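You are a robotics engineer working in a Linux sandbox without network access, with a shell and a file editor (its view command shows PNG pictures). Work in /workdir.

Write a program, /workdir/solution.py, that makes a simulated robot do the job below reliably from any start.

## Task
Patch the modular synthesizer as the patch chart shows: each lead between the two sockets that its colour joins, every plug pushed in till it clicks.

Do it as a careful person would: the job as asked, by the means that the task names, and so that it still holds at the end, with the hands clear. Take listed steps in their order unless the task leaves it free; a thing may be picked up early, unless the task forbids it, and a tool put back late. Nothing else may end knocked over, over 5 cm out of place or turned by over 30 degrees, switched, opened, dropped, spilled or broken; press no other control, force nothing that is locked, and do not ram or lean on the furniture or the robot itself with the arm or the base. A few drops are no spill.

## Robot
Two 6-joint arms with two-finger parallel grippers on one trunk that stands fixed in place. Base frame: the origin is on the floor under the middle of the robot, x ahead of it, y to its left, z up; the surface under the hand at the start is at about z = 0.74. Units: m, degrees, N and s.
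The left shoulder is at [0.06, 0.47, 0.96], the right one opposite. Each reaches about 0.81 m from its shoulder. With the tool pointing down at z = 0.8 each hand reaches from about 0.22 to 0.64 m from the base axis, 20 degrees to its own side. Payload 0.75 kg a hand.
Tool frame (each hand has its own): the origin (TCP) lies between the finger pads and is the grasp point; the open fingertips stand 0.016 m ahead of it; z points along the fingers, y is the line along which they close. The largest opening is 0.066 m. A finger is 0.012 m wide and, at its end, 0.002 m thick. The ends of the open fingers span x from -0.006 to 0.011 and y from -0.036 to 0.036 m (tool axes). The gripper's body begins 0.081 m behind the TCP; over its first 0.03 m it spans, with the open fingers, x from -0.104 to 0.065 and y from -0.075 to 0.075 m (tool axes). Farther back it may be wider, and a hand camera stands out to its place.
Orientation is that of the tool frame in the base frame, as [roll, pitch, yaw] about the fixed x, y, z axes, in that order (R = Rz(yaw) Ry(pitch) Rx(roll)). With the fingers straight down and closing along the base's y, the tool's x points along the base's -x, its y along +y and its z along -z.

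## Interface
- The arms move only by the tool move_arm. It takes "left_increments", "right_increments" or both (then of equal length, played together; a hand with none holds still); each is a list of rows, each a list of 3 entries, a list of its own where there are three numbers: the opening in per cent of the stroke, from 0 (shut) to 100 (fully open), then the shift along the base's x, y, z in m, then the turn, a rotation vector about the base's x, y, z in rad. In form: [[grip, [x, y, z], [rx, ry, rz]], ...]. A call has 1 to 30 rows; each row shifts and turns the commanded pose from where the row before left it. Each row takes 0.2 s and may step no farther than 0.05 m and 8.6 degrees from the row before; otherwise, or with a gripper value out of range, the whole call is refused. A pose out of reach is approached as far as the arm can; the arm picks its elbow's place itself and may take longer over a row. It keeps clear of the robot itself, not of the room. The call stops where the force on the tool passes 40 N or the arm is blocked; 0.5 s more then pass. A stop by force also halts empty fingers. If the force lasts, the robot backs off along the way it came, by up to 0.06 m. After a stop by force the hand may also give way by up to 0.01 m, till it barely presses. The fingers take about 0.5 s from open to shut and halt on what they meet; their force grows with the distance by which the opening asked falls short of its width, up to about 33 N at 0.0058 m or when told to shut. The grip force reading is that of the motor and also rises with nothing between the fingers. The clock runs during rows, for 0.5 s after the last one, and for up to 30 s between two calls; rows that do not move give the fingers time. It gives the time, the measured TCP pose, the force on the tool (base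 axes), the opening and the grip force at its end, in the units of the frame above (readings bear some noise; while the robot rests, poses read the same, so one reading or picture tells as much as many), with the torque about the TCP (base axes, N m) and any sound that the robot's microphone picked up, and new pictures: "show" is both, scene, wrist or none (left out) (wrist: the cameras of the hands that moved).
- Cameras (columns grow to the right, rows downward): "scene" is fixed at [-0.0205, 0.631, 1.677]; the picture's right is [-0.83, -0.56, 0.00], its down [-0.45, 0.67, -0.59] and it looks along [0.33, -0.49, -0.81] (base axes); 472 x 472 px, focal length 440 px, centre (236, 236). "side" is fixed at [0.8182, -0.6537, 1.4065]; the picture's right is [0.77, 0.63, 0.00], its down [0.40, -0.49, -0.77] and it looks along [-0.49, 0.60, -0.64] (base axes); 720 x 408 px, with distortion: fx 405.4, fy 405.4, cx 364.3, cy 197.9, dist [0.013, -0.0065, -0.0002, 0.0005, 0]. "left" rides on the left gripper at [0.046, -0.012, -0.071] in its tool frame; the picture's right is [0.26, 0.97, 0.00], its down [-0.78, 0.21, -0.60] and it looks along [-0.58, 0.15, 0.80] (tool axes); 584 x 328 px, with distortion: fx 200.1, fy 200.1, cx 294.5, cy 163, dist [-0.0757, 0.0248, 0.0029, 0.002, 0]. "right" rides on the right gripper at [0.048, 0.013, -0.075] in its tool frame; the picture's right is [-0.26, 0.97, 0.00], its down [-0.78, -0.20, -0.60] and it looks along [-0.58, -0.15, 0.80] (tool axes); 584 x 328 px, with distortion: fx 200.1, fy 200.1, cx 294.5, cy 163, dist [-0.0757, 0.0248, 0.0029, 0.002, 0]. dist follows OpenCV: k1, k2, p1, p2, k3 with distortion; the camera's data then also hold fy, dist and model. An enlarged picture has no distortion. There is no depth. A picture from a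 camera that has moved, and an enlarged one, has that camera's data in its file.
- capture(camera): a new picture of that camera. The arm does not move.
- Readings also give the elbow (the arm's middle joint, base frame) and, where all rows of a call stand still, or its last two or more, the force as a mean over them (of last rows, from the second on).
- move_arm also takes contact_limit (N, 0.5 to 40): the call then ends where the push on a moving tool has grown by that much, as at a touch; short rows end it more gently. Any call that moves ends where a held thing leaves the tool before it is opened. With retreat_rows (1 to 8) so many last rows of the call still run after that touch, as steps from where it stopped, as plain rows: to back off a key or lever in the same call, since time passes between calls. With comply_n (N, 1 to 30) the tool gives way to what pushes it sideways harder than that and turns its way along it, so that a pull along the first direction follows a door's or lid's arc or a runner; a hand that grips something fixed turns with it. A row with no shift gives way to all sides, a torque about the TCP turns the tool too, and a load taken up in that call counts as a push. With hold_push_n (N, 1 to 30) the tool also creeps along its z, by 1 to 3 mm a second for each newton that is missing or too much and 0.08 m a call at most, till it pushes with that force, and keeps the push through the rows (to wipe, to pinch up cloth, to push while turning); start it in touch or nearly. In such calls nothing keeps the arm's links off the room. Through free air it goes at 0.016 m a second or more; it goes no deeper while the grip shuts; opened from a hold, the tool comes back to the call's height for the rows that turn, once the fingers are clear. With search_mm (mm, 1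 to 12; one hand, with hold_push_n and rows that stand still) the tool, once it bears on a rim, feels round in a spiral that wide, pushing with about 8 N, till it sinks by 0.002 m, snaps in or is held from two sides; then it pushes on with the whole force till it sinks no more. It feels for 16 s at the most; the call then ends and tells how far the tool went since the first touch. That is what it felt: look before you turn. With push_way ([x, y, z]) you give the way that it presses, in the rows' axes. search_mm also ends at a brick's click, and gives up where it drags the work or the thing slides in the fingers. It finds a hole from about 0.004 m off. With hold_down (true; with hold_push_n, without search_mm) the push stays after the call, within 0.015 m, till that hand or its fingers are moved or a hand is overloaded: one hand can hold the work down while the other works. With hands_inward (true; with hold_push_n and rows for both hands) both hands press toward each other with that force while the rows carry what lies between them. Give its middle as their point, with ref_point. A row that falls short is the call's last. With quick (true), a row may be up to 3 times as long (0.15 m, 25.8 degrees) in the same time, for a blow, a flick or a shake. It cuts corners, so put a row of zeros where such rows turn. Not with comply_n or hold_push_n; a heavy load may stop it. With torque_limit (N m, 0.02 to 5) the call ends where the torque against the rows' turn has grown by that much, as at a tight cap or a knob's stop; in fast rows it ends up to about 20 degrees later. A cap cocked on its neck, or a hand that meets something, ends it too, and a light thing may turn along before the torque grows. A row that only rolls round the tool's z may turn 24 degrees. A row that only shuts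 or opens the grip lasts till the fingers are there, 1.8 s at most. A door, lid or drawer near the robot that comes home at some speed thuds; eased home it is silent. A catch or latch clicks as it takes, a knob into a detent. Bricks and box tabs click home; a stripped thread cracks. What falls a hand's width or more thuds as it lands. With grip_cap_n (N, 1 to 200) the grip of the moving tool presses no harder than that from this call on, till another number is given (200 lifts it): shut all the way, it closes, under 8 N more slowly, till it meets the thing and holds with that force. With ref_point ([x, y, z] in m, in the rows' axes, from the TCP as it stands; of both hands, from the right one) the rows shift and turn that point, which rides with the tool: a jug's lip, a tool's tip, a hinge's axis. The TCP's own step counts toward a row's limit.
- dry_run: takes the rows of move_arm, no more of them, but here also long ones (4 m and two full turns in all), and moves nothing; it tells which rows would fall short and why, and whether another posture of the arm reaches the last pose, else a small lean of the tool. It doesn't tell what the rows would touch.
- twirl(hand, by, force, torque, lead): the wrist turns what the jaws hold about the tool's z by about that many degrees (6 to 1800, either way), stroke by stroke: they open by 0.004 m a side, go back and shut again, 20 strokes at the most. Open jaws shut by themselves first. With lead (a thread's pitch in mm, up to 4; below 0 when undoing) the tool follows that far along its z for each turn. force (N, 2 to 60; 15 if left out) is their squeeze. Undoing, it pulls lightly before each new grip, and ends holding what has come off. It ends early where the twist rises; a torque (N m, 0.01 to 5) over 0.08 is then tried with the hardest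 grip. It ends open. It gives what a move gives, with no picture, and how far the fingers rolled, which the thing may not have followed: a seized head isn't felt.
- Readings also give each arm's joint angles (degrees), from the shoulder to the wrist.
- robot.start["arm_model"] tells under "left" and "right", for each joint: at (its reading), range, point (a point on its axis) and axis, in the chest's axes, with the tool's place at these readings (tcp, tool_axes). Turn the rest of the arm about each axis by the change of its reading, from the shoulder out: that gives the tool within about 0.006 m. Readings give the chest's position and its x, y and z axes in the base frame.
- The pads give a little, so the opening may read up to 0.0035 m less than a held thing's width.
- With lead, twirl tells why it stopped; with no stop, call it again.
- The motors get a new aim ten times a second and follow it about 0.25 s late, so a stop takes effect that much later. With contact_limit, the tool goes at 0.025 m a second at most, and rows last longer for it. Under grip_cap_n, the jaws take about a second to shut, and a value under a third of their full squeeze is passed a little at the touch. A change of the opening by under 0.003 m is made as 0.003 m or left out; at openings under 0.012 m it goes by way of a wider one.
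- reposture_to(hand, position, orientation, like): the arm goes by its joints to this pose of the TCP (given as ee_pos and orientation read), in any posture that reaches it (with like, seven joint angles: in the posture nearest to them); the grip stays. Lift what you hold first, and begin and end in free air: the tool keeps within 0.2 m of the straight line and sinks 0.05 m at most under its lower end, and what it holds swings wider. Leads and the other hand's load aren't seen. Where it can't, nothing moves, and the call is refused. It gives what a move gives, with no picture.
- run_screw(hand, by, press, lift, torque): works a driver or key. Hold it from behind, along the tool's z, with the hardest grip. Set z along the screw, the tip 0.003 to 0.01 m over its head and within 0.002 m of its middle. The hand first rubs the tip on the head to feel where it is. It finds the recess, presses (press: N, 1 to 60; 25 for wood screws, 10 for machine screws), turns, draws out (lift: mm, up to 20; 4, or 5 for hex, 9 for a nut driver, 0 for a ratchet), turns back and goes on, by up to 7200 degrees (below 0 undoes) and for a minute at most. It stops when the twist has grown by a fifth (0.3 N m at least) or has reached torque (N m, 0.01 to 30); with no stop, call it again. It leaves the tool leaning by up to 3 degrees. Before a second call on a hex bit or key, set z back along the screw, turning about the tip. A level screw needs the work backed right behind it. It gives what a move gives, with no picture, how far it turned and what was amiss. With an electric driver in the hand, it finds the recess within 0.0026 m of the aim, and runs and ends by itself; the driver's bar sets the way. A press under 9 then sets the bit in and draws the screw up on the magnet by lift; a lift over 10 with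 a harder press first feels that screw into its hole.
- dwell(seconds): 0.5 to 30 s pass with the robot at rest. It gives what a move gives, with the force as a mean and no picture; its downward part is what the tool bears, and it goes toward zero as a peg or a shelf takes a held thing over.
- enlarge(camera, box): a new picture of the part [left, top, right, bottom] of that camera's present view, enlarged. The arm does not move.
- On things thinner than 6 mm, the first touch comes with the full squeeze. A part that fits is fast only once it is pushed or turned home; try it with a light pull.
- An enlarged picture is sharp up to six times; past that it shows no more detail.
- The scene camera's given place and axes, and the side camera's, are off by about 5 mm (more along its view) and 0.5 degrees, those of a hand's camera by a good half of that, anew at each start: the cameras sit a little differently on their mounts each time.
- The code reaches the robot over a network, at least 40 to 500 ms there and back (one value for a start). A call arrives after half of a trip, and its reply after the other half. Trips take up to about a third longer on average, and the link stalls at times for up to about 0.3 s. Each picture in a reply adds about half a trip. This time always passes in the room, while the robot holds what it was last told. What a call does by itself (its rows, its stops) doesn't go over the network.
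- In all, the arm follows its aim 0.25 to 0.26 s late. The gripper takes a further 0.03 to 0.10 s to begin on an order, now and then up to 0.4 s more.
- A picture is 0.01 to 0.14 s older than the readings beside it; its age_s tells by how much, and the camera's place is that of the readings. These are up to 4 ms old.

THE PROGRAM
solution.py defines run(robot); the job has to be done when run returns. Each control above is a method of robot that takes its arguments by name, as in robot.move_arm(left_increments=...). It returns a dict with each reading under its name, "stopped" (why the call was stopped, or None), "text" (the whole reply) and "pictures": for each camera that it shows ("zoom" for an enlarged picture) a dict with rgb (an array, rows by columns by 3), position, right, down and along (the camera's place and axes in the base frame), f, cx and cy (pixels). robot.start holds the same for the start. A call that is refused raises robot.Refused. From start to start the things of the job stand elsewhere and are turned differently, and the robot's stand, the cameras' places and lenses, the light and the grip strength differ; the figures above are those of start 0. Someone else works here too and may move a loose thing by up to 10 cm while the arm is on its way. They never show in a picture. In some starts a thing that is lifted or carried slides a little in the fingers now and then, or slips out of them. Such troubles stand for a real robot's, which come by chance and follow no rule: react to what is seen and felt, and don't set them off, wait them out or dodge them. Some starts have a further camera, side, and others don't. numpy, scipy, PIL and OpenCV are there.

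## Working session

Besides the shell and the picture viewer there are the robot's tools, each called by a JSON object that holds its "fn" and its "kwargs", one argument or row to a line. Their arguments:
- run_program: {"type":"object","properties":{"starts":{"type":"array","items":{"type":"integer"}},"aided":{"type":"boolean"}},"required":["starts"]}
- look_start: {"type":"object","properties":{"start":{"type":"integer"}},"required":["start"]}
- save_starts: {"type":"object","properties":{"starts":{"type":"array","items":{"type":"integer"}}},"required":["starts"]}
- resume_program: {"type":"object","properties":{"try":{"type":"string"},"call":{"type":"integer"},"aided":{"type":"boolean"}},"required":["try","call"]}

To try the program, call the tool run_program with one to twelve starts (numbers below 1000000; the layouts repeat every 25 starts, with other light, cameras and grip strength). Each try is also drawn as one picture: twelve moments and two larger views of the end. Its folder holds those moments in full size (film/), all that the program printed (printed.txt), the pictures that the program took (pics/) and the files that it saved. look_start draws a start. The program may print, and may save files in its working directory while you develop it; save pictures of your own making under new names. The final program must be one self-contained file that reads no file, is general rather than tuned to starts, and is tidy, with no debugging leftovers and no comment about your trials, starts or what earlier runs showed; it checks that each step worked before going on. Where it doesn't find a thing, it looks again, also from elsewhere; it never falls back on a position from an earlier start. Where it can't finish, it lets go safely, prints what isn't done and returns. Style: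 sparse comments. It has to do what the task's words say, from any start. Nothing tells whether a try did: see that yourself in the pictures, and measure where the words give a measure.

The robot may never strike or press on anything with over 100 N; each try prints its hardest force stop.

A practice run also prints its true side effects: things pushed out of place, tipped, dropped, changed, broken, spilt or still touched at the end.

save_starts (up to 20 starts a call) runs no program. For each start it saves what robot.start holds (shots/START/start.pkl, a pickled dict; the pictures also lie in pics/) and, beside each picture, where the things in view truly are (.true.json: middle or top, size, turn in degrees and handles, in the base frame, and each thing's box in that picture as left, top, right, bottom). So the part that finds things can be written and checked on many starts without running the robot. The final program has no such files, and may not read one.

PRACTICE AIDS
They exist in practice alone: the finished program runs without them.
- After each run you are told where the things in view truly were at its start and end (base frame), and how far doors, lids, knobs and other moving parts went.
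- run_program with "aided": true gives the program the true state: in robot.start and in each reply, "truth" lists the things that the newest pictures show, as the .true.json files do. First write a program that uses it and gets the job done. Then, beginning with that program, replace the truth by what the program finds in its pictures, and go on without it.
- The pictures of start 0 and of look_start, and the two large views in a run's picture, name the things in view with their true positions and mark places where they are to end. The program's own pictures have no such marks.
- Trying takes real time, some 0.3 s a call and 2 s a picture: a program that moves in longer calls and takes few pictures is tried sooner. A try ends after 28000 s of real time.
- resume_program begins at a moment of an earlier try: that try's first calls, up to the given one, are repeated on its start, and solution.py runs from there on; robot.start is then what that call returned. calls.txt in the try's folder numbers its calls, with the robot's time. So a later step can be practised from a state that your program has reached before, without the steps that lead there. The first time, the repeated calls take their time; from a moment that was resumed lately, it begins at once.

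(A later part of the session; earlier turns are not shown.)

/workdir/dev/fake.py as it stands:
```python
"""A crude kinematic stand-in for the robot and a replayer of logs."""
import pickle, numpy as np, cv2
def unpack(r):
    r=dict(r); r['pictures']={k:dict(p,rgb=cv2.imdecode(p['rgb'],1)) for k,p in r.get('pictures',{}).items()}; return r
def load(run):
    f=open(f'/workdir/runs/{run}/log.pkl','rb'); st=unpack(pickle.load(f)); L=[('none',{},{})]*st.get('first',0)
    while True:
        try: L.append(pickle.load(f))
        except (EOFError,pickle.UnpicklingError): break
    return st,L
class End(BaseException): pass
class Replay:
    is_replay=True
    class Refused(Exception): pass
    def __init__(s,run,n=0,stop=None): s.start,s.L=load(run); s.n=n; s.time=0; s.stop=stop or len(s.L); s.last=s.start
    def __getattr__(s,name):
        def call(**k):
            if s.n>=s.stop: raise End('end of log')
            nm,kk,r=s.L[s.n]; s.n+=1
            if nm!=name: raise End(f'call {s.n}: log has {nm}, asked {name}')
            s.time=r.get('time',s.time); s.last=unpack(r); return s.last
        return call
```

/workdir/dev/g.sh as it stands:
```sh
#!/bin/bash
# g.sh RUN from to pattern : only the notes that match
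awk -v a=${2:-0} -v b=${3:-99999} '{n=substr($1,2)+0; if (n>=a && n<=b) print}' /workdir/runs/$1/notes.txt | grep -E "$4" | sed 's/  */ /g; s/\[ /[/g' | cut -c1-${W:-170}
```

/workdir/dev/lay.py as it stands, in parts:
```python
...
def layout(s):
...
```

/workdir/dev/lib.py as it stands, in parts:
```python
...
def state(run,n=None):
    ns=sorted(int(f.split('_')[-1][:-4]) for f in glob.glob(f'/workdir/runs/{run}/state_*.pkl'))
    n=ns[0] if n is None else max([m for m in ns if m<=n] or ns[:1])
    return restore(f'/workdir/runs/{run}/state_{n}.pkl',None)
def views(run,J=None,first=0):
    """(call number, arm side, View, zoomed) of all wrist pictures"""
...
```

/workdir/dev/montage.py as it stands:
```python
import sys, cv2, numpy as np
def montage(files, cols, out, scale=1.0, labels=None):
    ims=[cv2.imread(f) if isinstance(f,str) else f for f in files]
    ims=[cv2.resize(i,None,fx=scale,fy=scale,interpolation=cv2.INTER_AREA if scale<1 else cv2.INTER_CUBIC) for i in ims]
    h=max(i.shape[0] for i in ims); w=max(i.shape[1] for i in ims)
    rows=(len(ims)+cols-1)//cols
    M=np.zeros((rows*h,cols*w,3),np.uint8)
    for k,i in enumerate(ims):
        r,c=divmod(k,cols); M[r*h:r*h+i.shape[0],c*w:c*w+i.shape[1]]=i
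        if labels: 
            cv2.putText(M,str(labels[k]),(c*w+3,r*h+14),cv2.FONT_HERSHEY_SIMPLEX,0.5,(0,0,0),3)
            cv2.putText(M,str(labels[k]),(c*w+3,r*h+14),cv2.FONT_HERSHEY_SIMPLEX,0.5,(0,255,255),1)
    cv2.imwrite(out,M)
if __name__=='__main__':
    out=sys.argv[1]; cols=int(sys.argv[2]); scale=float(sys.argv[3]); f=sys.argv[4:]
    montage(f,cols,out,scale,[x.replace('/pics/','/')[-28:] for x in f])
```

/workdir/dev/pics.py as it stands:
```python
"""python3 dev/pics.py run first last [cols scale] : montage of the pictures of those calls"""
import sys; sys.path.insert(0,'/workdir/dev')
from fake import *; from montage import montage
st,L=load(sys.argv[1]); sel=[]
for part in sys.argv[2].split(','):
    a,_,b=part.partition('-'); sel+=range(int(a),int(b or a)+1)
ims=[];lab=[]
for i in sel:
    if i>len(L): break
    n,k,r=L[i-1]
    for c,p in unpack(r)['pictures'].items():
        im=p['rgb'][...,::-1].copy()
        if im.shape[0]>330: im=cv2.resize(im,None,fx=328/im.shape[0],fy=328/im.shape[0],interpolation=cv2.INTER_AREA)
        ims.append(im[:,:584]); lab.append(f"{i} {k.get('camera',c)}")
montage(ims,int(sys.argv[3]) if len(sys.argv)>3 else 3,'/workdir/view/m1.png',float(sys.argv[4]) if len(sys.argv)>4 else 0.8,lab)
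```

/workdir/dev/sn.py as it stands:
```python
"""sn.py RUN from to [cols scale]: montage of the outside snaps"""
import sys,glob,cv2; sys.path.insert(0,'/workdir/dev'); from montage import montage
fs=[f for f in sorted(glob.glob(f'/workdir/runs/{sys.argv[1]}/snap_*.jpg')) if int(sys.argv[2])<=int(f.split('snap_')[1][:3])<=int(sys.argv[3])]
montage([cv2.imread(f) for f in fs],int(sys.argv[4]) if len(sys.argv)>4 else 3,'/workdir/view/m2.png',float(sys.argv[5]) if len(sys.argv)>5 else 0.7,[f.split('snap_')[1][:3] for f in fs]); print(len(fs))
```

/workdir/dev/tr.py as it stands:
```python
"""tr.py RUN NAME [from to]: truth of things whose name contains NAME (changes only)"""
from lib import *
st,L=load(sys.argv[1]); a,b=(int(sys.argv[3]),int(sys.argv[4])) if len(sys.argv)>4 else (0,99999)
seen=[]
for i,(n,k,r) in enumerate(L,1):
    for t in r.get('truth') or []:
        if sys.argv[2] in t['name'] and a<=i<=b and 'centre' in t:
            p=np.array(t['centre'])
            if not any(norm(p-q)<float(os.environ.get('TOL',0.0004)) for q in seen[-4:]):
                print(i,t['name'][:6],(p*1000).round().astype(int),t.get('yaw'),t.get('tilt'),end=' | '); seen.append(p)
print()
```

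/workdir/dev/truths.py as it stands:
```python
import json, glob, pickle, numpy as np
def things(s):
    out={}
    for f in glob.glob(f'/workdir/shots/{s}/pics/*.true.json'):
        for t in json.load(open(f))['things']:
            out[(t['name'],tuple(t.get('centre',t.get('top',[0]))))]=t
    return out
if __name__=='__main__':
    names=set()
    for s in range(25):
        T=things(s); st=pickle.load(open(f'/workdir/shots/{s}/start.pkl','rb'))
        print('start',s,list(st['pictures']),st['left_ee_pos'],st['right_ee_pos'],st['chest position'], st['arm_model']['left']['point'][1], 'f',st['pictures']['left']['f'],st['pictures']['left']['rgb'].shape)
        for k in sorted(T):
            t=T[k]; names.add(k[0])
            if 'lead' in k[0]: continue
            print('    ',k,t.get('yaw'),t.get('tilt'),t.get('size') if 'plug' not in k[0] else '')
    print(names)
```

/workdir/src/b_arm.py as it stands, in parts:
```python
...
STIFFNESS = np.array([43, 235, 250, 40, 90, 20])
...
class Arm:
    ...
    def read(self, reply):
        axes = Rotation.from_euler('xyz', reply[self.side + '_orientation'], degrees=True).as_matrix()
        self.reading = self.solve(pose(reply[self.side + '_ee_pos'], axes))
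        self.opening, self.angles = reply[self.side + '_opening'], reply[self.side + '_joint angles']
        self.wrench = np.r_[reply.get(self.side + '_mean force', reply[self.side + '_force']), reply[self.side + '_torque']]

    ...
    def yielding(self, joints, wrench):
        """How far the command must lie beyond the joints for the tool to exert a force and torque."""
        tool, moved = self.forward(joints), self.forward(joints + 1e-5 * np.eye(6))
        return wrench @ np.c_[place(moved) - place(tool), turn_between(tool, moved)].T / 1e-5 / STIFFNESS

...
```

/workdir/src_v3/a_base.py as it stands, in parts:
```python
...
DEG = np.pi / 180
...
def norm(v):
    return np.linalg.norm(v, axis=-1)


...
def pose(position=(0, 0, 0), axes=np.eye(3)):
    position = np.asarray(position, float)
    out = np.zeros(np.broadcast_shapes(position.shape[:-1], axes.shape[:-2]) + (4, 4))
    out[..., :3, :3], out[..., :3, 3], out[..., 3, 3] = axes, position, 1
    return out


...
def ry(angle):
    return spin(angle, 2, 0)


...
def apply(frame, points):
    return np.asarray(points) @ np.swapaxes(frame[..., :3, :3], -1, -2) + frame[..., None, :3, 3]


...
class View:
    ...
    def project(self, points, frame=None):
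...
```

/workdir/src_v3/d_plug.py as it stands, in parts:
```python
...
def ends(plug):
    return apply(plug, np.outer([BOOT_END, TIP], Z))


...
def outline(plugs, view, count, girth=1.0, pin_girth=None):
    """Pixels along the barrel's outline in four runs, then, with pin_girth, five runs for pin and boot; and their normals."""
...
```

View /workdir/view/m1.png

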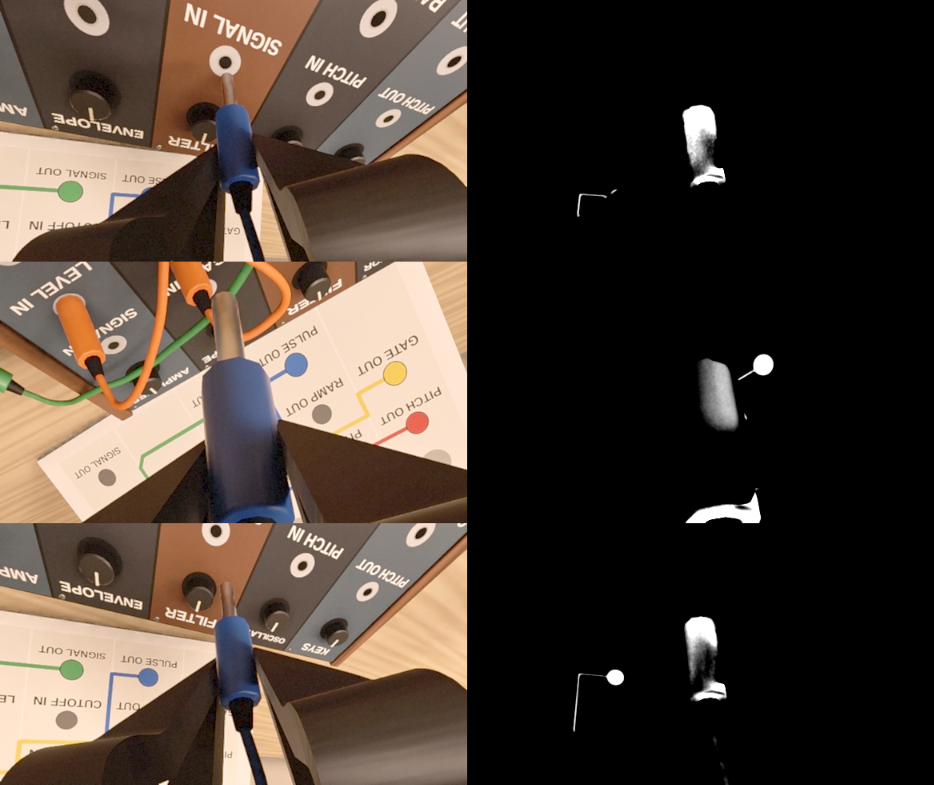

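```bash
cd /workdir/dev; cat > an4.py <<'E'
import glob,re,os,collections
for run in sorted(glob.glob('/workdir/runs/01[678]_*')):
    col='';out=[];n=0
    for l in open(run+'/notes.txt'):
        m=re.match(r'\[(\d+) \d+s\] find (\w+)',l)
        if m: col=m[2]
        m=re.match(r'\[(\d+) \d+s\] in hand (\w+) \[.*\] (\S+) along (\S+) score (\S+)',l)
        if m:
            n+=1
            if float(m[5])<0.8: out.append('%s:%s%s%.1f'%(m[1],col[0],'P' if float(m[4])>20 else 'B',float(m[5])))
        m=re.match(r'\[(\d+) \d+s\] (taker sees|close) .* (\S+)$',l)
        if m and m[2]=='taker sees' and float(m[3])<0.7: out.append('%s:%sT%.1f'%(m[1],col[0],float(m[3])))
    print(os.path.basename(run)[:3],run[-2:],n,' '.join(out))
E
python3 an4.py | awk 'NF>3'
```

```text
016 25 14 93:oP0.5 96:oP0.6
016 28 13 87:bB0.8 89:bB0.8
016 29 7 103:oT0.6
016 32 4 43:rP0.0 46:rP0.0 49:rP0.0
016 36 10 62:gB0.8
016 38 10 75:yT0.5 81:yT0.5 86:yT0.5
018 50 116 59:oB0.7 171:gB0.8 179:gB0.8 195:gB0.8 199:gB0.7 203:gB0.7 215:bB0.1 216:bB0.1 528:bP0.1 529:bP0.1 592:yT0.6 605:yT0.4
018 51 79 166:gB0.8 363:rB0.7 381:rB0.7 386:rB0.8 402:rB0.7 461:rB0.5 462:rB0.7 473:rB0.3 474:rB0.7
018 52 62 169:gB0.7 302:yB0.8 304:yB0.6 310:yB0.6 311:yB0.8 334:yB0.7 336:yB0.8 344:yB0.7 346:yB0.7 409:rP0.7
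018 53 46 54:oP0.7 72:oP0.8 108:gP0.8 110:gP0.8 130:gP0.8 342:yP0.1 343:yP0.1
018 54 57 79:oT0.4 104:oT0.6 127:oT0.6 150:oT0.6
018 55 55 158:gB0.7 480:yB0.8 482:yB0.8
018 59 103 137:gB0.5 138:gB0.6 158:gB0.6 160:gB0.6 161:gB0.6 180:gP0.7 316:bB0.7 340:bB0.6 346:bB0.3 347:bB0.3 363:bB0.7 390:bB0.3 391:bB0.3 405:bB0.6 407:bB0.6 409:bB0.3 410:bB0.6 424:bB0.8 426:bB0.6 428:bB0.3 429:bB0.5 445:bB0.7 472:bB0.3 473:bB0.4 476:bB0.1 477:bB0.1 679:rT0.6
018 63 52 142:gB0.8
018 71 105 407:yB0.8 414:yB0.8 425:yB0.8 436:yB0.7 449:yB0.8 467:yB0.8 469:yB0.8 476:yB0.7
```

```bash
cd /workdir/dev; cat draw.py | head -20; cat > mkhand.py <<'E'
"""test set of in-hand pictures -> hand.pkl"""
from lib import *
import re
S=[]
for run in sorted(glob.glob('/workdir/runs/01[68]_*')):
    run=os.path.basename(run); items={}; anchor={}; last={}; col=''; colof={}
    for l in open(f'/workdir/runs/{run}/notes.txt'):
        m=re.match(r'\[(\d+) \d+s\] find (\w+)',l)
        if m: col=m[2]
        m=re.match(r'\[(\d+) \d+s\] gripped (\w+)',l)
        if m: anchor[m[2]]=None; colof[m[2]]=col
        m=re.match(r'\[(\d+) \d+s\] in hand (\w+) \[(.*)\] (\S+) along (\S+) score (\S+) (\S+)',l)
        if m:
            h=pose(np.array(m[3].split(),float)/1000)@ry(float(m[4])*DEG); s=m[2]
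            if anchor[s] is None: anchor[s]=last[s]=h
            items[int(m[1])]=dict(run=run,n=int(m[1]),side=s,colour=colof[s],anchor=anchor[s],last=last[s],hold=h,score=float(m[6]),opening=float(m[7])/1000)
            if float(m[6])>0.85: last[s]=h
    J=state(run)
    for i,s,v,z in views(run,J):
        if i in items and z:
            d=items[i]; d.update(tool=getattr(J,s).tool,f=v.f,centre=v.centre,pose=v.pose,cast=v.cast,png=cv2.imencode('.png',v.rgb)[1]); S.append(d)
pickle.dump(S,open('hand.pkl','wb')); print(len(S))
E
time python3 mkhand.py; cat > handlib.py <<'E'
from lib import *
S=pickle.load(open('/workdir/dev/hand.pkl','rb'))
def hview(d): return View(dict(rgb=cv2.imdecode(d['png'],1),f=d['f'][0],fy=d['f'][1],cx=d['centre'][0],cy=d['centre'][1]),d['pose'],d['cast'])
def show(d,hold=None,gamma=0.6,m=None):
    v=hview(d); im=(255*(v.rgb/255.)**gamma).astype(np.uint8) if m is None else np.repeat((m.clip(0,1)*255).astype(np.uint8)[...,None],3,2)
    im=np.ascontiguousarray(im[...,::-1]); px=outline(d['tool']@(d['hold'] if hold is None else hold),v,12,1,1)[0]
    for p in np.nan_to_num(px.reshape(-1,2)): cv2.circle(im,tuple((p*16).astype(int).clip(-9999,99999).tolist()),14,(255,0,255),-1,cv2.LINE_AA,4)
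    c=np.nan_to_num(v.project(ends(d['tool']@d['last']))).mean(0); x=int(np.clip(c[0]-130,0,im.shape[1]-260))
    return im[:,x:x+260]
E
python3 - <<'E'
from handlib import *
T=[d for d in S if d['score']<0.72 and d['run'][-2:] not in('32','50')]
T=[d for d in T if d['run'][-2:]!='59']+[d for d in T if d['run'][-2:]=='59'][::3]
print(len(T)); montage([show(d) for d in T][:28],7,'/workdir/view/m1.png',0.85,['%s %d %.1f'%(d['run'][-2:],d['n'],d['score']) for d in T])
E
```

```text
def draw_plug(view,plug,im=None,s=1,col=(255,255,0)):
    if im is None: im=cv2.resize(view.rgb[...,::-1].copy(),None,fx=s,fy=s,interpolation=cv2.INTER_CUBIC)
    px,n=outline(plug,view,12,1,1); px=px.reshape(-1,2); n=n.reshape(-1,2)
    for k,p in enumerate(px):
        if np.isfinite(p).all() and abs(p).max()<5000:
            f=lambda p: tuple((((p+.5)*s-.5)*16).astype(int).tolist())
            cv2.circle(im,f(p),14,col,-1,cv2.LINE_AA,4)
            if k%12==6: cv2.line(im,f(p),f(p+6*n[k]),col,1,cv2.LINE_AA,4)
    return imTraceback (most recent call last):
  File "/workdir/dev/mkhand.py", line 18, in <module>
    J=state(run)
  File "/workdir/dev/lib.py", line 13, in state
    n=ns[0] if n is None else max([m for m in ns if m<=n] or ns[:1])
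      ~~^^^
IndexError: list index out of range

real	0m2.241s
user	0m2.831s
sys	0m0.101s
Traceback (most recent call last):
  File "<stdin>", line 1, in <module>
  File "/workdir/dev/handlib.py", line 2, in <module>
    S=pickle.load(open('/workdir/dev/hand.pkl','rb'))
                  ~~~~^^^^^^^^^^^^^^^^^^^^^^^^^^^^^^
FileNotFoundError: [Errno 2] No such file or directory: '/workdir/dev/hand.pkl'
```

View /workdir/view/m1.png

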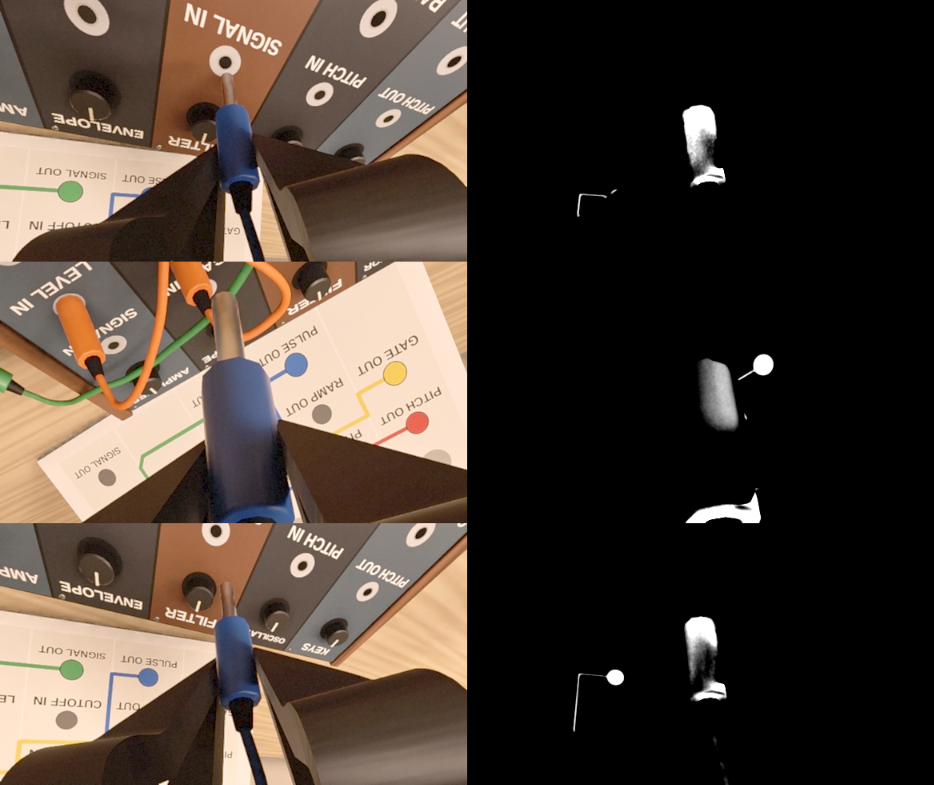

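```bash
cd /workdir/dev; sed -i "s/^    J=state(run)$/    if not glob.glob(f'\/workdir\/runs\/{run}\/state_*'): continue\n    J=state(run)/" mkhand.py; time python3 mkhand.py; python3 - <<'E'
from handlib import *
T=[d for d in S if d['score']<0.72 and d['run'][-2:] not in('32','50')]
T=[d for d in T if d['run'][-2:]!='59']+[d for d in T if d['run'][-2:]=='59'][::3]
print(len(T)); montage([show(d) for d in T][:28],7,'/workdir/view/m1.png',0.85,['%s %d %.1f'%(d['run'][-2:],d['n'],d['score']) for d in T])
E
```

```text
884
22
real	0m26.969s
user	0m27.943s
sys	0m1.277s
```

View /workdir/view/m1.png

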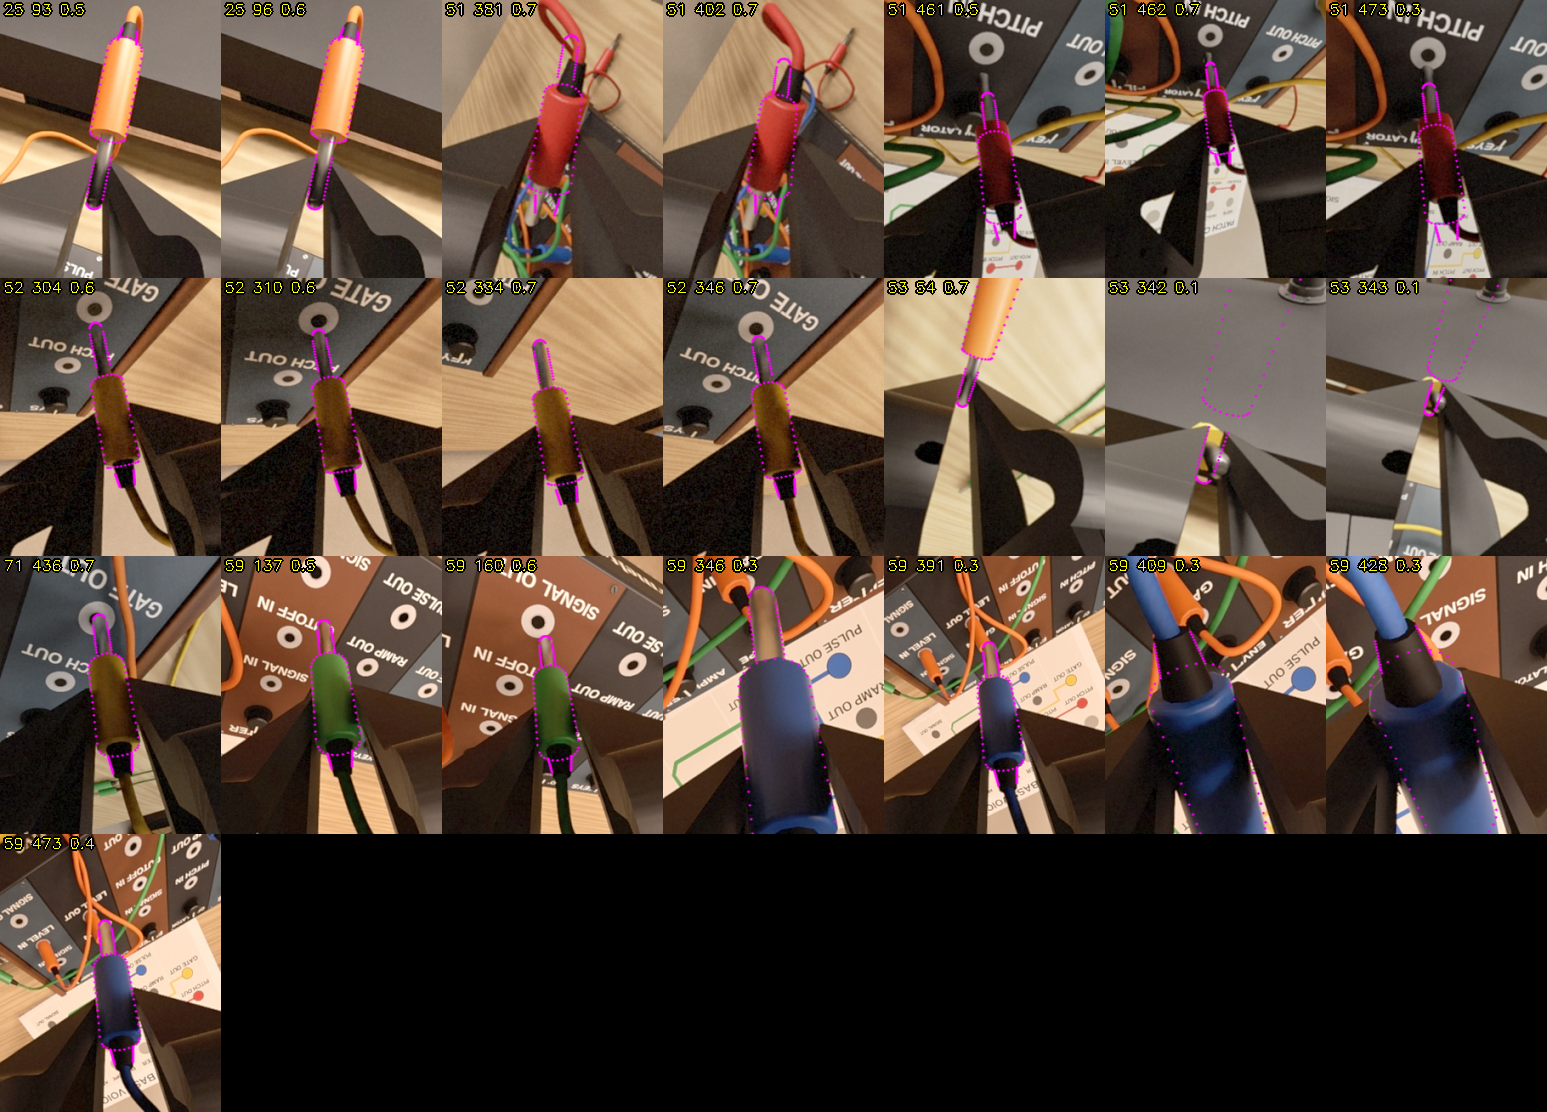

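```bash
cd /workdir/dev; W=130 ./g.sh 018_start51 348 425 "in hand|TROUB|ring |gripped|#|stands|down|press" | head -40; python3 pics.py 018_start51 351,360-366,370-381 5 0.52; python3 tr.py 018_start51 "red synthesizer plug" 358 366 | cut -c1-700
```

```text
[348 788s] gripped left 13.60 [6.06 -0.74 6.08]
[351 791s] in hand left [8.48 0.01 3.03] 20.03 along 3.03 score 1.12 13.60
[358 805s] gripped right 4.80 [36.88 0.89 8.78]
[360 807s] in hand right [36.97 -0.02 9.06] -88.58 along 33.23 score 0.98 4.80
[363 819s] in hand left [6.1 -0.01 6.87] 32.19 along -0.32 score 0.73 13.60
[365 823s] in hand left [11.6 -0.01 15.35] -19.00 along -4.38 score 0.90 13.60
[365 823s] TROUBLE the plug has slipped in the fingers
[367 826s] put down right [305.22 -205.93 749.74] [-9.36 -1.43 -1.85] 1.63
[374 843s] in hand left [5.95 -0.01 6.63] 30.78 along 0.03 score 0.82 13.60
[379 855s] in hand left [4.32 0.01 10.91] -88.90 along 0.57 score 1.11 13.60
[381 861s] in hand left [6.75 0.01 5.9 ] 32.63 along 0.13 score 0.70 13.60
[386 873s] in hand left [13.52 0. 6.75] -0.86 along 1.39 score 0.79 13.60
[388 879s] in hand left [4.52 -0.01 4.47] 23.25 along 2.91 score 0.81 13.60
[393 891s] in hand left [4.71 0.01 10.29] -88.44 along 0.95 score 1.08 13.60
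[395 896s] in hand left [5.17 -0. 4.17] 25.23 along 2.84 score 0.82 13.60
[400 908s] in hand left [6.92 -0.01 8.81] -84.27 along 3.12 score 1.02 13.60
[402 913s] in hand left [6.07 -0. 6.59] 22.71 along 0.39 score 0.71 13.60
[407 927s] in hand left [6.42 -0. 5.86] 11.60 along 1.55 score 0.85 13.60
[409 929s] in hand left [5.81 0. 3.19] 20.09 along 3.79 score 0.80 13.60
[409 929s] ring [1.54 3.43 0. ] 0.50675553 tip [2.21 4.87 18.29]
[411 932s] in hand left [6.68 -0. 6.02] 11.81 along 1.33 score 0.89 13.60
[411 932s] ring [-0.42 3.21 0. ] 0.0 tip [2.79 -6.71 5.05]
[414 937s] down [1.85 0.22 25.51] [2.5 -2.5 2.1]
[415 940s] press 2.50 [1.15 5.66 12.61] [-8.8 7.4 -0.2] 8
[416 944s] press 7 [0.2 8.56 -5.79] [-9.1 7.8 0.8] 8
[422 954s] stands (0, 0) [0.21 -0.36 -18.57] -0.07
[422 954s] TROUBLE the plug does not stand in its socket
358 red sy [ 586 -327  747] 60.0 90 | 359 red sy [ 582 -326  791] 57.0 89 | 361 red sy [ 442 -232  891] 13.0 166 | 362 red sy [473  20 910] 92.0 154 | 362 red sy [ 439 -227  892] 13.0 165 | 363 red sy [474  20 909] 92.0 154 | 364 red sy [487  32 861] 115.0 120 | 364 red sy [ 438 -227  892] 13.0 165 | 
```

View /workdir/view/m1.png

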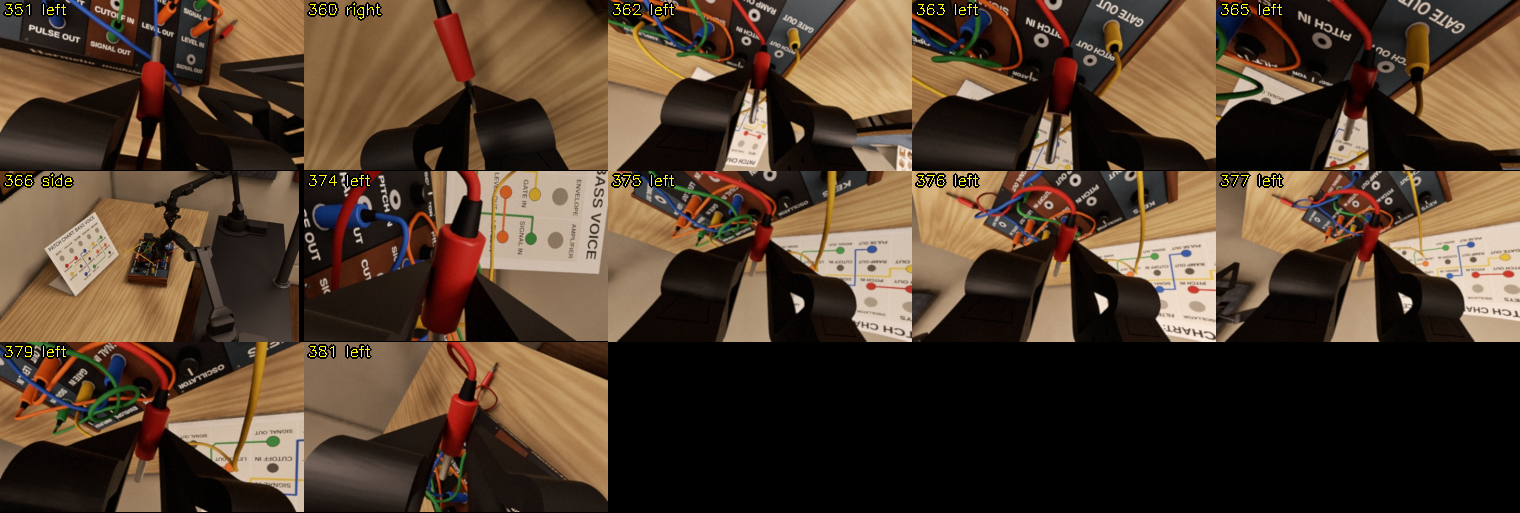

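```bash
cd /workdir/dev; for x in "63 yellow 255 281" "64 yellow 254 278" "53 yellow 277 300" "63 red 354 378" "52 red 397 424"; do set -- $x; echo "== $x"; ./g.sh 018_start$1 $3 $4 "find|spot|carry" | cut -c1-110 | tail -6; TOL=0.02 python3 tr.py 018_start$1 "$2 synthesizer plug" $3 $4; done; cat lay.py | head -30
```

```text
== 63 yellow 255 281
[277 550s] find yellow [0.58 0.38 0.75] []
[278 552s] spot yellow [393.77 313.02 745.8 ] [0.5 0.87 0. ] 0.85
[279 552s] spot zoomed [393.97 313.92 746.07] [0.57 0.82 -0.02] 0.87
[279 552s] find yellow [0.46 0.42 0.75] []
[280 555s] find yellow [0.64 0.32 0.75] []
[281 557s] find yellow [0.48 0.28 0.81] []
255 yellow [619 426 748] 95.0 90 | 255 yellow [619 384 747] 76.0 90 | 264 yellow [618 384 793] 76.0 89 | 266 yellow [399 320 747] 148.0 90 | 266 yellow [349 108 930] 143.0 71 | 
== 64 yellow 254 278
[274 586s] spot yellow [394.53 129.03 747.51] [0.81 0.59 -0.03] 0.77
[275 586s] spot zoomed [395.59 129.62 747.72] [0.8 0.6 0.01] 0.78
[275 586s] find yellow [0.5 0.22 0.75] []
[276 590s] find yellow [0.56 0.18 0.75] []
[277 592s] find yellow [0.4 0.26 0.75] []
[278 594s] find yellow [0.6 0.1 0.75] []
254 yellow [557 289 747] 100.0 90 | 254 yellow [564 245 747] 97.0 90 | 260 yellow [563 245 792] 97.0 89 | 262 yellow [406 137 748] 127.0 90 | 262 yellow [320 -59 920] 97.0 72 | 
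== 53 yellow 277 300
[277 671s] find yellow [0.44 0.3 0.75] [array([341.83, 197.34, 746.81])]
[297 716s] find yellow [0.44 0.3 0.75] []
[298 718s] find yellow [0.5 0.24 0.75] []
[299 721s] spot yellow [383.19 -38.75 807.81] [0.67 -0.74 -0.02] 0.38
[299 721s] find yellow [0.34 0.32 0.75] []
[300 724s] find yellow [0.56 0.18 0.75] []
277 yellow [339 210 749] 5.0 81 | 277 yellow [307 127 748] -8.0 84 | 283 yellow [337 212 796] 4.0 81 | 285 yellow [294 -13 924] -62.0 70 | 
== 63 red 354 378
[374 724s] spot red [433.69 -120.85 745.85] [0.87 -0.49 0.01] 0.67
[375 724s] spot zoomed [436.28 -121.08 745.89] [0.87 -0.49 -0. ] 0.62
[375 724s] find red [0.54 -0.2 0.75] []
[376 727s] find red [0.6 -0.14 0.75] []
[377 729s] find red [0.44 -0.22 0.75] []
[378 731s] find red [0.64 -0.06 0.75] []
354 red sy [ 547 -155  747] 101.0 90 | 354 red sy [ 553 -198  748] 97.0 90 | 361 red sy [ 545 -155  789] 100.0 89 | 363 red sy [351  33 926] 87.0 71 | 363 red sy [ 441 -130  748] 61.0 90 | 
== 52 red 397 424
[420 811s] spot red [280.22 73.05 746.78] [0.15 -0.98 0.16] 0.47
[421 811s] spot zoomed [280.85 71.56 746.7 ] [0.2 -0.98 0.01] 0.52
[421 811s] find red [0.4 -0.22 0.75] []
[422 814s] find red [0.44 -0.16 0.81] []
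[423 815s] find red [0.3 -0.26 0.75] []
[424 818s] find red [0.5 -0.1 0.81] []
397 red sy [ 455 -204  748] 78.0 90 | 397 red sy [ 400 -222  748] 44.0 90 | 404 red sy [ 450 -210  790] 79.0 91 | 406 red sy [358 -91 904] 44.0 156 | 406 red sy [ 342 -193  749] -164.0 81 | 408 red sy [ 322 -110  947] -122.0 97 | 408 red sy [ 278 -147  749] 110.0 80 | 
from lib import *
from truths import things
class Stub:
    def __init__(s,st): s.start=st
def layout(s):
    T=things(s); st=pickle.load(open(f'/workdir/shots/{s}/start.pkl','rb'))
    J=Job(Stub(st)); P={}
    for (name,c),t in T.items():
        if name=='modular synthesizer': J.panel=pose([c[0],c[1],0.801])@rz((t['yaw']+90)*DEG)
        if name.endswith('plug'):
            d=true_plug(t); d*=np.sign(d[0]); P.setdefault(name.split()[0],[]).append(facing(np.array(c)-0.01*d,d))
    K={n.split()[1]:np.array(c) for (n,c),t in T.items() if n.endswith('knob')}
    if not any(n=='modular synthesizer' for n,c in T):
        J.call=lambda *a,**k: st; J.glimpse()
        idx={'keys':0,'oscillator':1,'filter':2,'envelope':3,'amplifier':4}; k=list(K)[0]
        J.panel[:2,3]+=(K[k]-apply(J.panel,KNOBS)[idx[k]])[:2]; del J.call
    for a in J.arms: a.reading=a.solve(pose(a.shoulder + [0.3, -0.04 * a.sign, 0]) @ ry(np.pi))
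    ch=[t for (n,c),t in T.items() if 'chart' in n]
    J.chart=pose([0.95,0,0.74])@ry(-CHART_LEAN)
    return J,P,ch
if __name__=='__main__':
    for s in range(25):
        J,P,ch=layout(s); line=f'{s} panel {place(J.panel)[:2].round(2)} {np.arctan2(J.panel[1,0],J.panel[0,0])/DEG:.0f} sh {J.left.shoulder.round(2)}'
        for c in P:
            v=[min([J.plan_pick(a,p)[0] for a in J.arms if norm(place(p)-a.shoulder)<0.85]+[99]) for p in P[c]]
            if max(v)>0.6 or len(v)<2: line+=f' | {c} '+' '.join(f'{place(p)[:2].round(2)}:{x:.1f}' for p,x in zip(P[c],v))
        print(line,flush=True)
```

```bash
cd /workdir/dev; cat > map25.py <<'E'
from lay import *
col=dict(red=(40,40,220),orange=(0,140,255),yellow=(0,210,210),green=(40,170,40),blue=(220,90,30))
ims=[]
for s in range(25):
    J,P,ch=layout(s); im=np.full((190,390,3),255,np.uint8)
    f=lambda p:(int(195-p[1]*300),int(250-p[0]*300))
    cv2.polylines(im,[np.array([f(p) for p in apply(J.panel,[[-.108,-.177,0],[.108,-.177,0],[.108,.177,0],[-.108,.177,0]])])],True,(0,0,0),1,cv2.LINE_AA)
    cv2.line(im,f([.22,-1]),f([.22,1]),(150,150,150),1)
    for (n,c),t in things(s).items():
        if n.endswith('lead') and 'corners' in t: cv2.polylines(im,[np.array([f(p) for p in t['corners']])],True,col[n.split()[0]],1,cv2.LINE_AA)
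        if 'chart' in n and 'corners' in t: cv2.polylines(im,[np.array([f(p) for p in t['corners']])],True,(180,180,180),1,cv2.LINE_AA)
    for c in P:
        for p in P[c]: cv2.line(im,f(ends(p)[0]),f(ends(p)[1]),col[c],3,cv2.LINE_AA)
    cv2.putText(im,str(s),(4,16),0,.55,(0,0,0),1); cv2.rectangle(im,(0,0),(389,189),(200,200,200)); ims.append(im)
ims+=[ims[0]*0+255]*3
cv2.imwrite('../view/m1.png',np.vstack([np.hstack(ims[i:i+4]) for i in range(0,28,4)]))
E
python3 map25.py
```

```text
(no output)
```

View /workdir/view/m1.png

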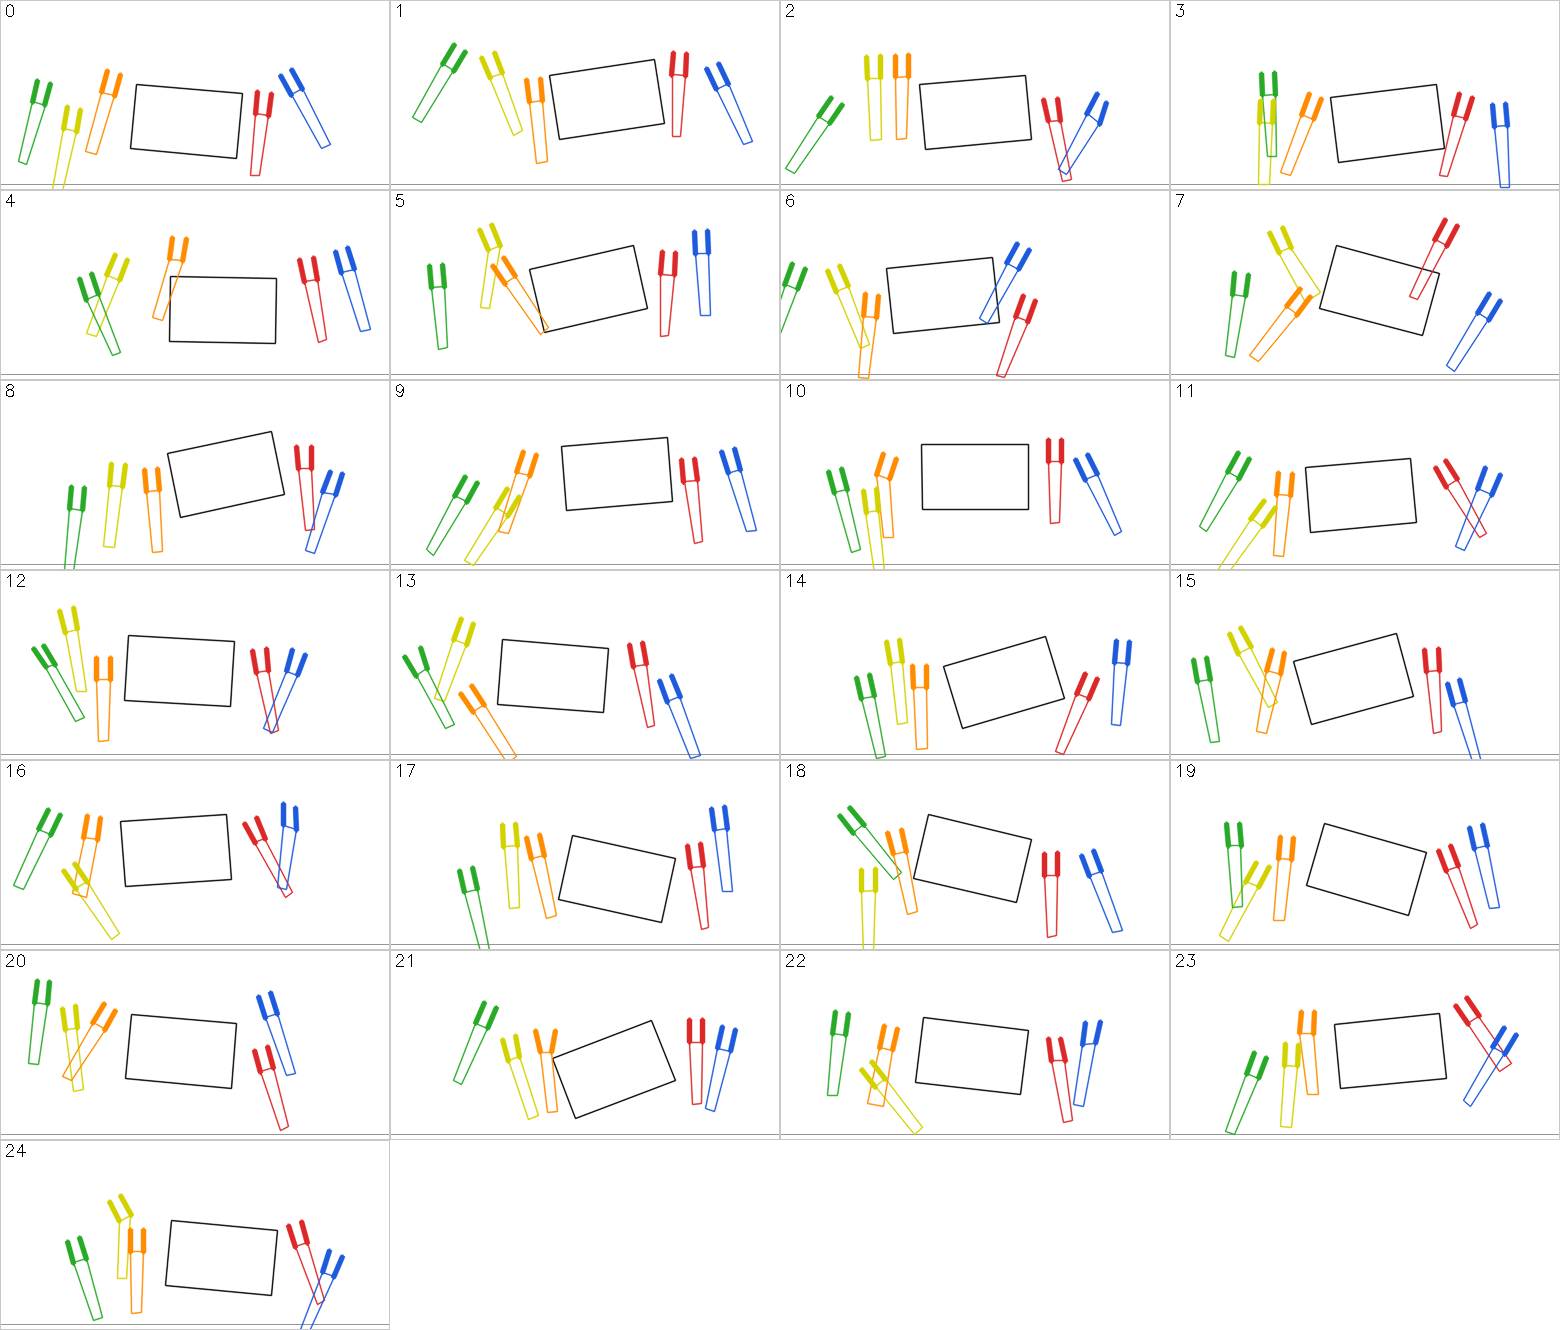

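```bash
cd /workdir/dev; W=150 ./g.sh 018_start59 650 675 "in hand|TROUB|miss left|plan|carry" | cut -c1-150| grep -v "insert plan" | tail -14; python3 sn.py 018_start59 660 680 3 0.7; python3 - <<'E'
import re,glob,numpy as np
np.set_printoptions(precision=2,suppress=True)
for s in (51,52,63,64):
    M=[]
    for l in open(f'/workdir/runs/018_start{s}/notes.txt'):
        m=re.match(r'\[(\d+) \d+s\] +miss (\w+) \[(.*)\] \[(.*)\]',l)
        if m: M.append(np.array((m[3]+' '+m[4]).split(),float))
    M=np.array(M); print(s,len(M),'p50',np.percentile(abs(M[:,3:6]),50,0),'p95',np.percentile(abs(M[:,3:6]),95,0),'max',abs(M[:,3:6]).max(0))
E
python3 - <<'E'
import re
for s,a,b in ((67,0,9999),(58,0,9999)):
    for l in open(f'/workdir/runs/018_start{s}/notes.txt'):
        m=re.match(r'\[(\d+) \d+s\] +miss (\w+) \[(.*)\] \[(.*)\]',l)
        if m and max(abs(float(x)) for x in m[4].split()[:3])>1.0: print(s,re.sub(' +',' ',l.strip())); a+=1
        if a>3: break
E
```

```text
[654 1252s] in hand left [7.94 0.01 7.9 ] 39.39 along -2.61 score 1.04 13.30
[655 1254s] miss left [-1.56 -0.71 -1.63] [0.11 0.2 -0.03 -0.31 0. 0.08]
[656 1254s] in hand left [8.22 -0. 8.06] 39.06 along -2.89 score 1.04 13.30
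[657 1256s] miss left [2.38 -2.94 1.04] [0.22 0.07 -0.51 0.12 0.28 -0.03]
[658 1257s] miss left [1.78 -1.08 0.69] [0.17 -0.03 -0.14 -0.42 -0.13 0.08]
[659 1259s] miss left [0.82 -0.94 0.13] [0.08 -0.16 0.35 0.04 -0.57 0.14]
[666 1276s] miss left [2.82 1.64 4.65] [-0.01 -0.74 0.48 -0.81 -0.23 0.65]
[667 1276s] handover plan [379.74 -147.49 922.37] [-30.12 12.74 24.95 178.28] 0.40 [29.65 27.37 89.82 32.97 52.61 43.86] [-70.53 63.31 33.04 35. 51.32
[669 1279s] in hand right [37.78 -0.02 10.54] -94.05 along 34.18 score 1.07 4.70
[670 1282s] TROUBLE the left arm was stopped: stopped in row 8 (left hand): the force on the tool passed its limit at 40 N (the readings are from afte
[671 1282s] handover plan [370.26 -151.75 921.86] [-30.72 13.54 23.29 177.46] 0.40 [29.57 26.65 90.91 32.94 54.28 44.62] [-71.2 63.38 32.63 33.8 51.72
[673 1284s] in hand right [37.87 -0.03 10.35] -94.11 along 34.25 score 1.00 4.70
[674 1288s] TROUBLE the left arm was stopped: stopped in row 11 (left hand): the force on the tool passed its limit at 40 N (the readings are from aft
[675 1288s] handover plan [371.55 -148.16 924.19] [-29.22 13.63 23.12 177.58] 0.39 [29.82 27.64 88.95 32.63 55.92 44.17] [-71.31 63.11 32.75 34.78 52.
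3
51 301 p50 [0.11 0.23 0.31] p95 [0.45 0.86 1.03] max [4.99 1.36 2.98]
52 259 p50 [0.12 0.21 0.25] p95 [0.38 0.79 1.17] max [0.57 1.42 2.37]
63 243 p50 [0.1  0.21 0.21] p95 [0.35 0.77 1.38] max [0.62 1.35 2.28]
64 230 p50 [0.14 0.28 0.29] p95 [0.49 0.83 1.13] max [0.93 1.32 1.92]
67 [72 173s] miss left [ 0.79 2.06 -1.16] [-0.03 0.85 -1.34 -0.31 0.63 -0.42]
67 [81 187s] miss left [1.66 0.84 0.22] [ 0.09 0.73 -1.32 -0.13 0.56 -0.32]
67 [108 240s] miss left [ 2.55 0.46 -1.69] [ 0.19 0.89 -1.11 -0.34 0.58 -0.11]
67 [117 255s] miss left [-0.55 3.99 5.27] [ 0.06 0. -1.11 -0.27 0.61 -0.35]
58 [193 502s] miss left [-2.16 0.63 -1.53] [ 0.18 0.5 -1.08 -0.37 0.43 1.01]
58 [194 504s] miss left [-1.63 0.69 -2.02] [ 0.18 0.67 -1.27 -0.33 0.46 0.91]
58 [195 505s] miss left [-1.54 0.72 -1.92] [ 0.17 0.62 -1.18 -0.3 0.43 0.87]
58 [205 525s] miss left [ 8.92 -4.87 3.18] [ 0.12 0.44 -2.35 1.03 1.32 -0.52]
```

View /workdir/view/m2.png

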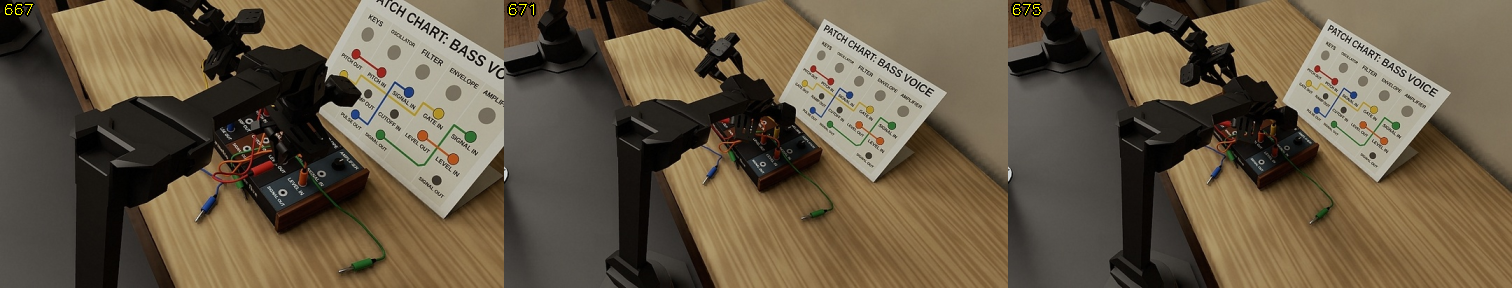

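```bash
cd /workdir/dev; cat > an5.py <<'E'
from lib import *
import re
for s in (52,63,64,67):
    run='018_start%d'%s; st,L=load(run); J=state(run); free=set()
    for l in open(f'/workdir/runs/{run}/notes.txt'):
        m=re.match(r'\[(\d+) \d+s\] +miss (\w+)',l)
        if m: free.add(int(m[1]))
    R={'left':[],'right':[]}
    for i,(n,k,r) in enumerate(L,1):
        if 'left_ee_pos' not in r: continue
        before={a.side:a.reading for a in J.arms}
        for a in J.arms: a.read(r)
        if i in free and i>30:
            a=J.left if 'left_increments' in k else J.right
            rows=k[a.side+'_increments']; d=np.sum([x[1] for x in rows],0)
            tau=a.yielding(a.joints,a.wrench)*STIFFNESS
            if norm(d[:2])<0.012 and d[2]>0.04: R[a.side].append(np.r_[i,a.wrench[:3],tau[:3],(a.reading-before[a.side])[1:3]/DEG])
            if s==67 and abs(a.wrench[2])>9: print(i,a.side,a.wrench[:3],tau[:3])
    for side in R:
        A=np.array(R[side]); print(s,side,len(A),'Fz',A[:,3].round(1),'t1',A[:,5].round(1),'t2',A[:,6].round(1))
E
python3 an5.py | cut -c1-260 | head -24
```

```text
52 left 6 Fz [-3.6 -3.9 -3.6 -3.3 -3.7 -3.3] t1 [1.6 0.6 1.5 1.1 2.  1.4] t2 [ 0.2 -1.3  0.8  0.4  0.8  0.5]
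52 right 7 Fz [-4.3 -3.8 -3.7 -3.5 -4.2 -5.1 -4.6] t1 [1.7 1.2 2.5 2.3 1.6 2.2 1.6] t2 [0.4 0.6 1.5 1.3 1.  0.8 0.9]
63 left 6 Fz [-3.7 -4.9 -3.5 -4.  -3.  -4.7] t1 [1.5 1.8 1.8 1.5 2.  1.8] t2 [1.  1.7 1.1 0.9 1.5 1.4]
63 right 4 Fz [-3.6 -3.9 -4.2 -4.4] t1 [1.4 1.7 2.2 2.2] t2 [0.5 1.  0.8 1.2]
64 left 6 Fz [-4.3 -3.9 -3.8 -4.7 -4.4 -3.7] t1 [2.1 1.5 1.6 1.7 2.  1.6] t2 [0.9 0.3 1.  1.  0.4 0.5]
64 right 4 Fz [-4.1 -4.  -3.9 -4.1] t1 [2.1 1.8 1.8 1.6] t2 [1.1 1.1 1.1 1.2]
104 left [-9.2  2.  10.4] [-0.13 -2.25  2.02]
123 left [-8.1  2.7 14.5] [-0.47 -3.45  1.28]
197 right [-2.1 -4.5 10.6] [-1.5  -3.79 -0.77]
67 left 4 Fz [-3.5 -4.2 -4.  -3.7] t1 [2.3 2.3 1.7 1.3] t2 [1.4 1.6 1.2 0.9]
67 right 2 Fz [-3.3 -4.5] t1 [2.2 1.7] t2 [1.4 0.7]
```

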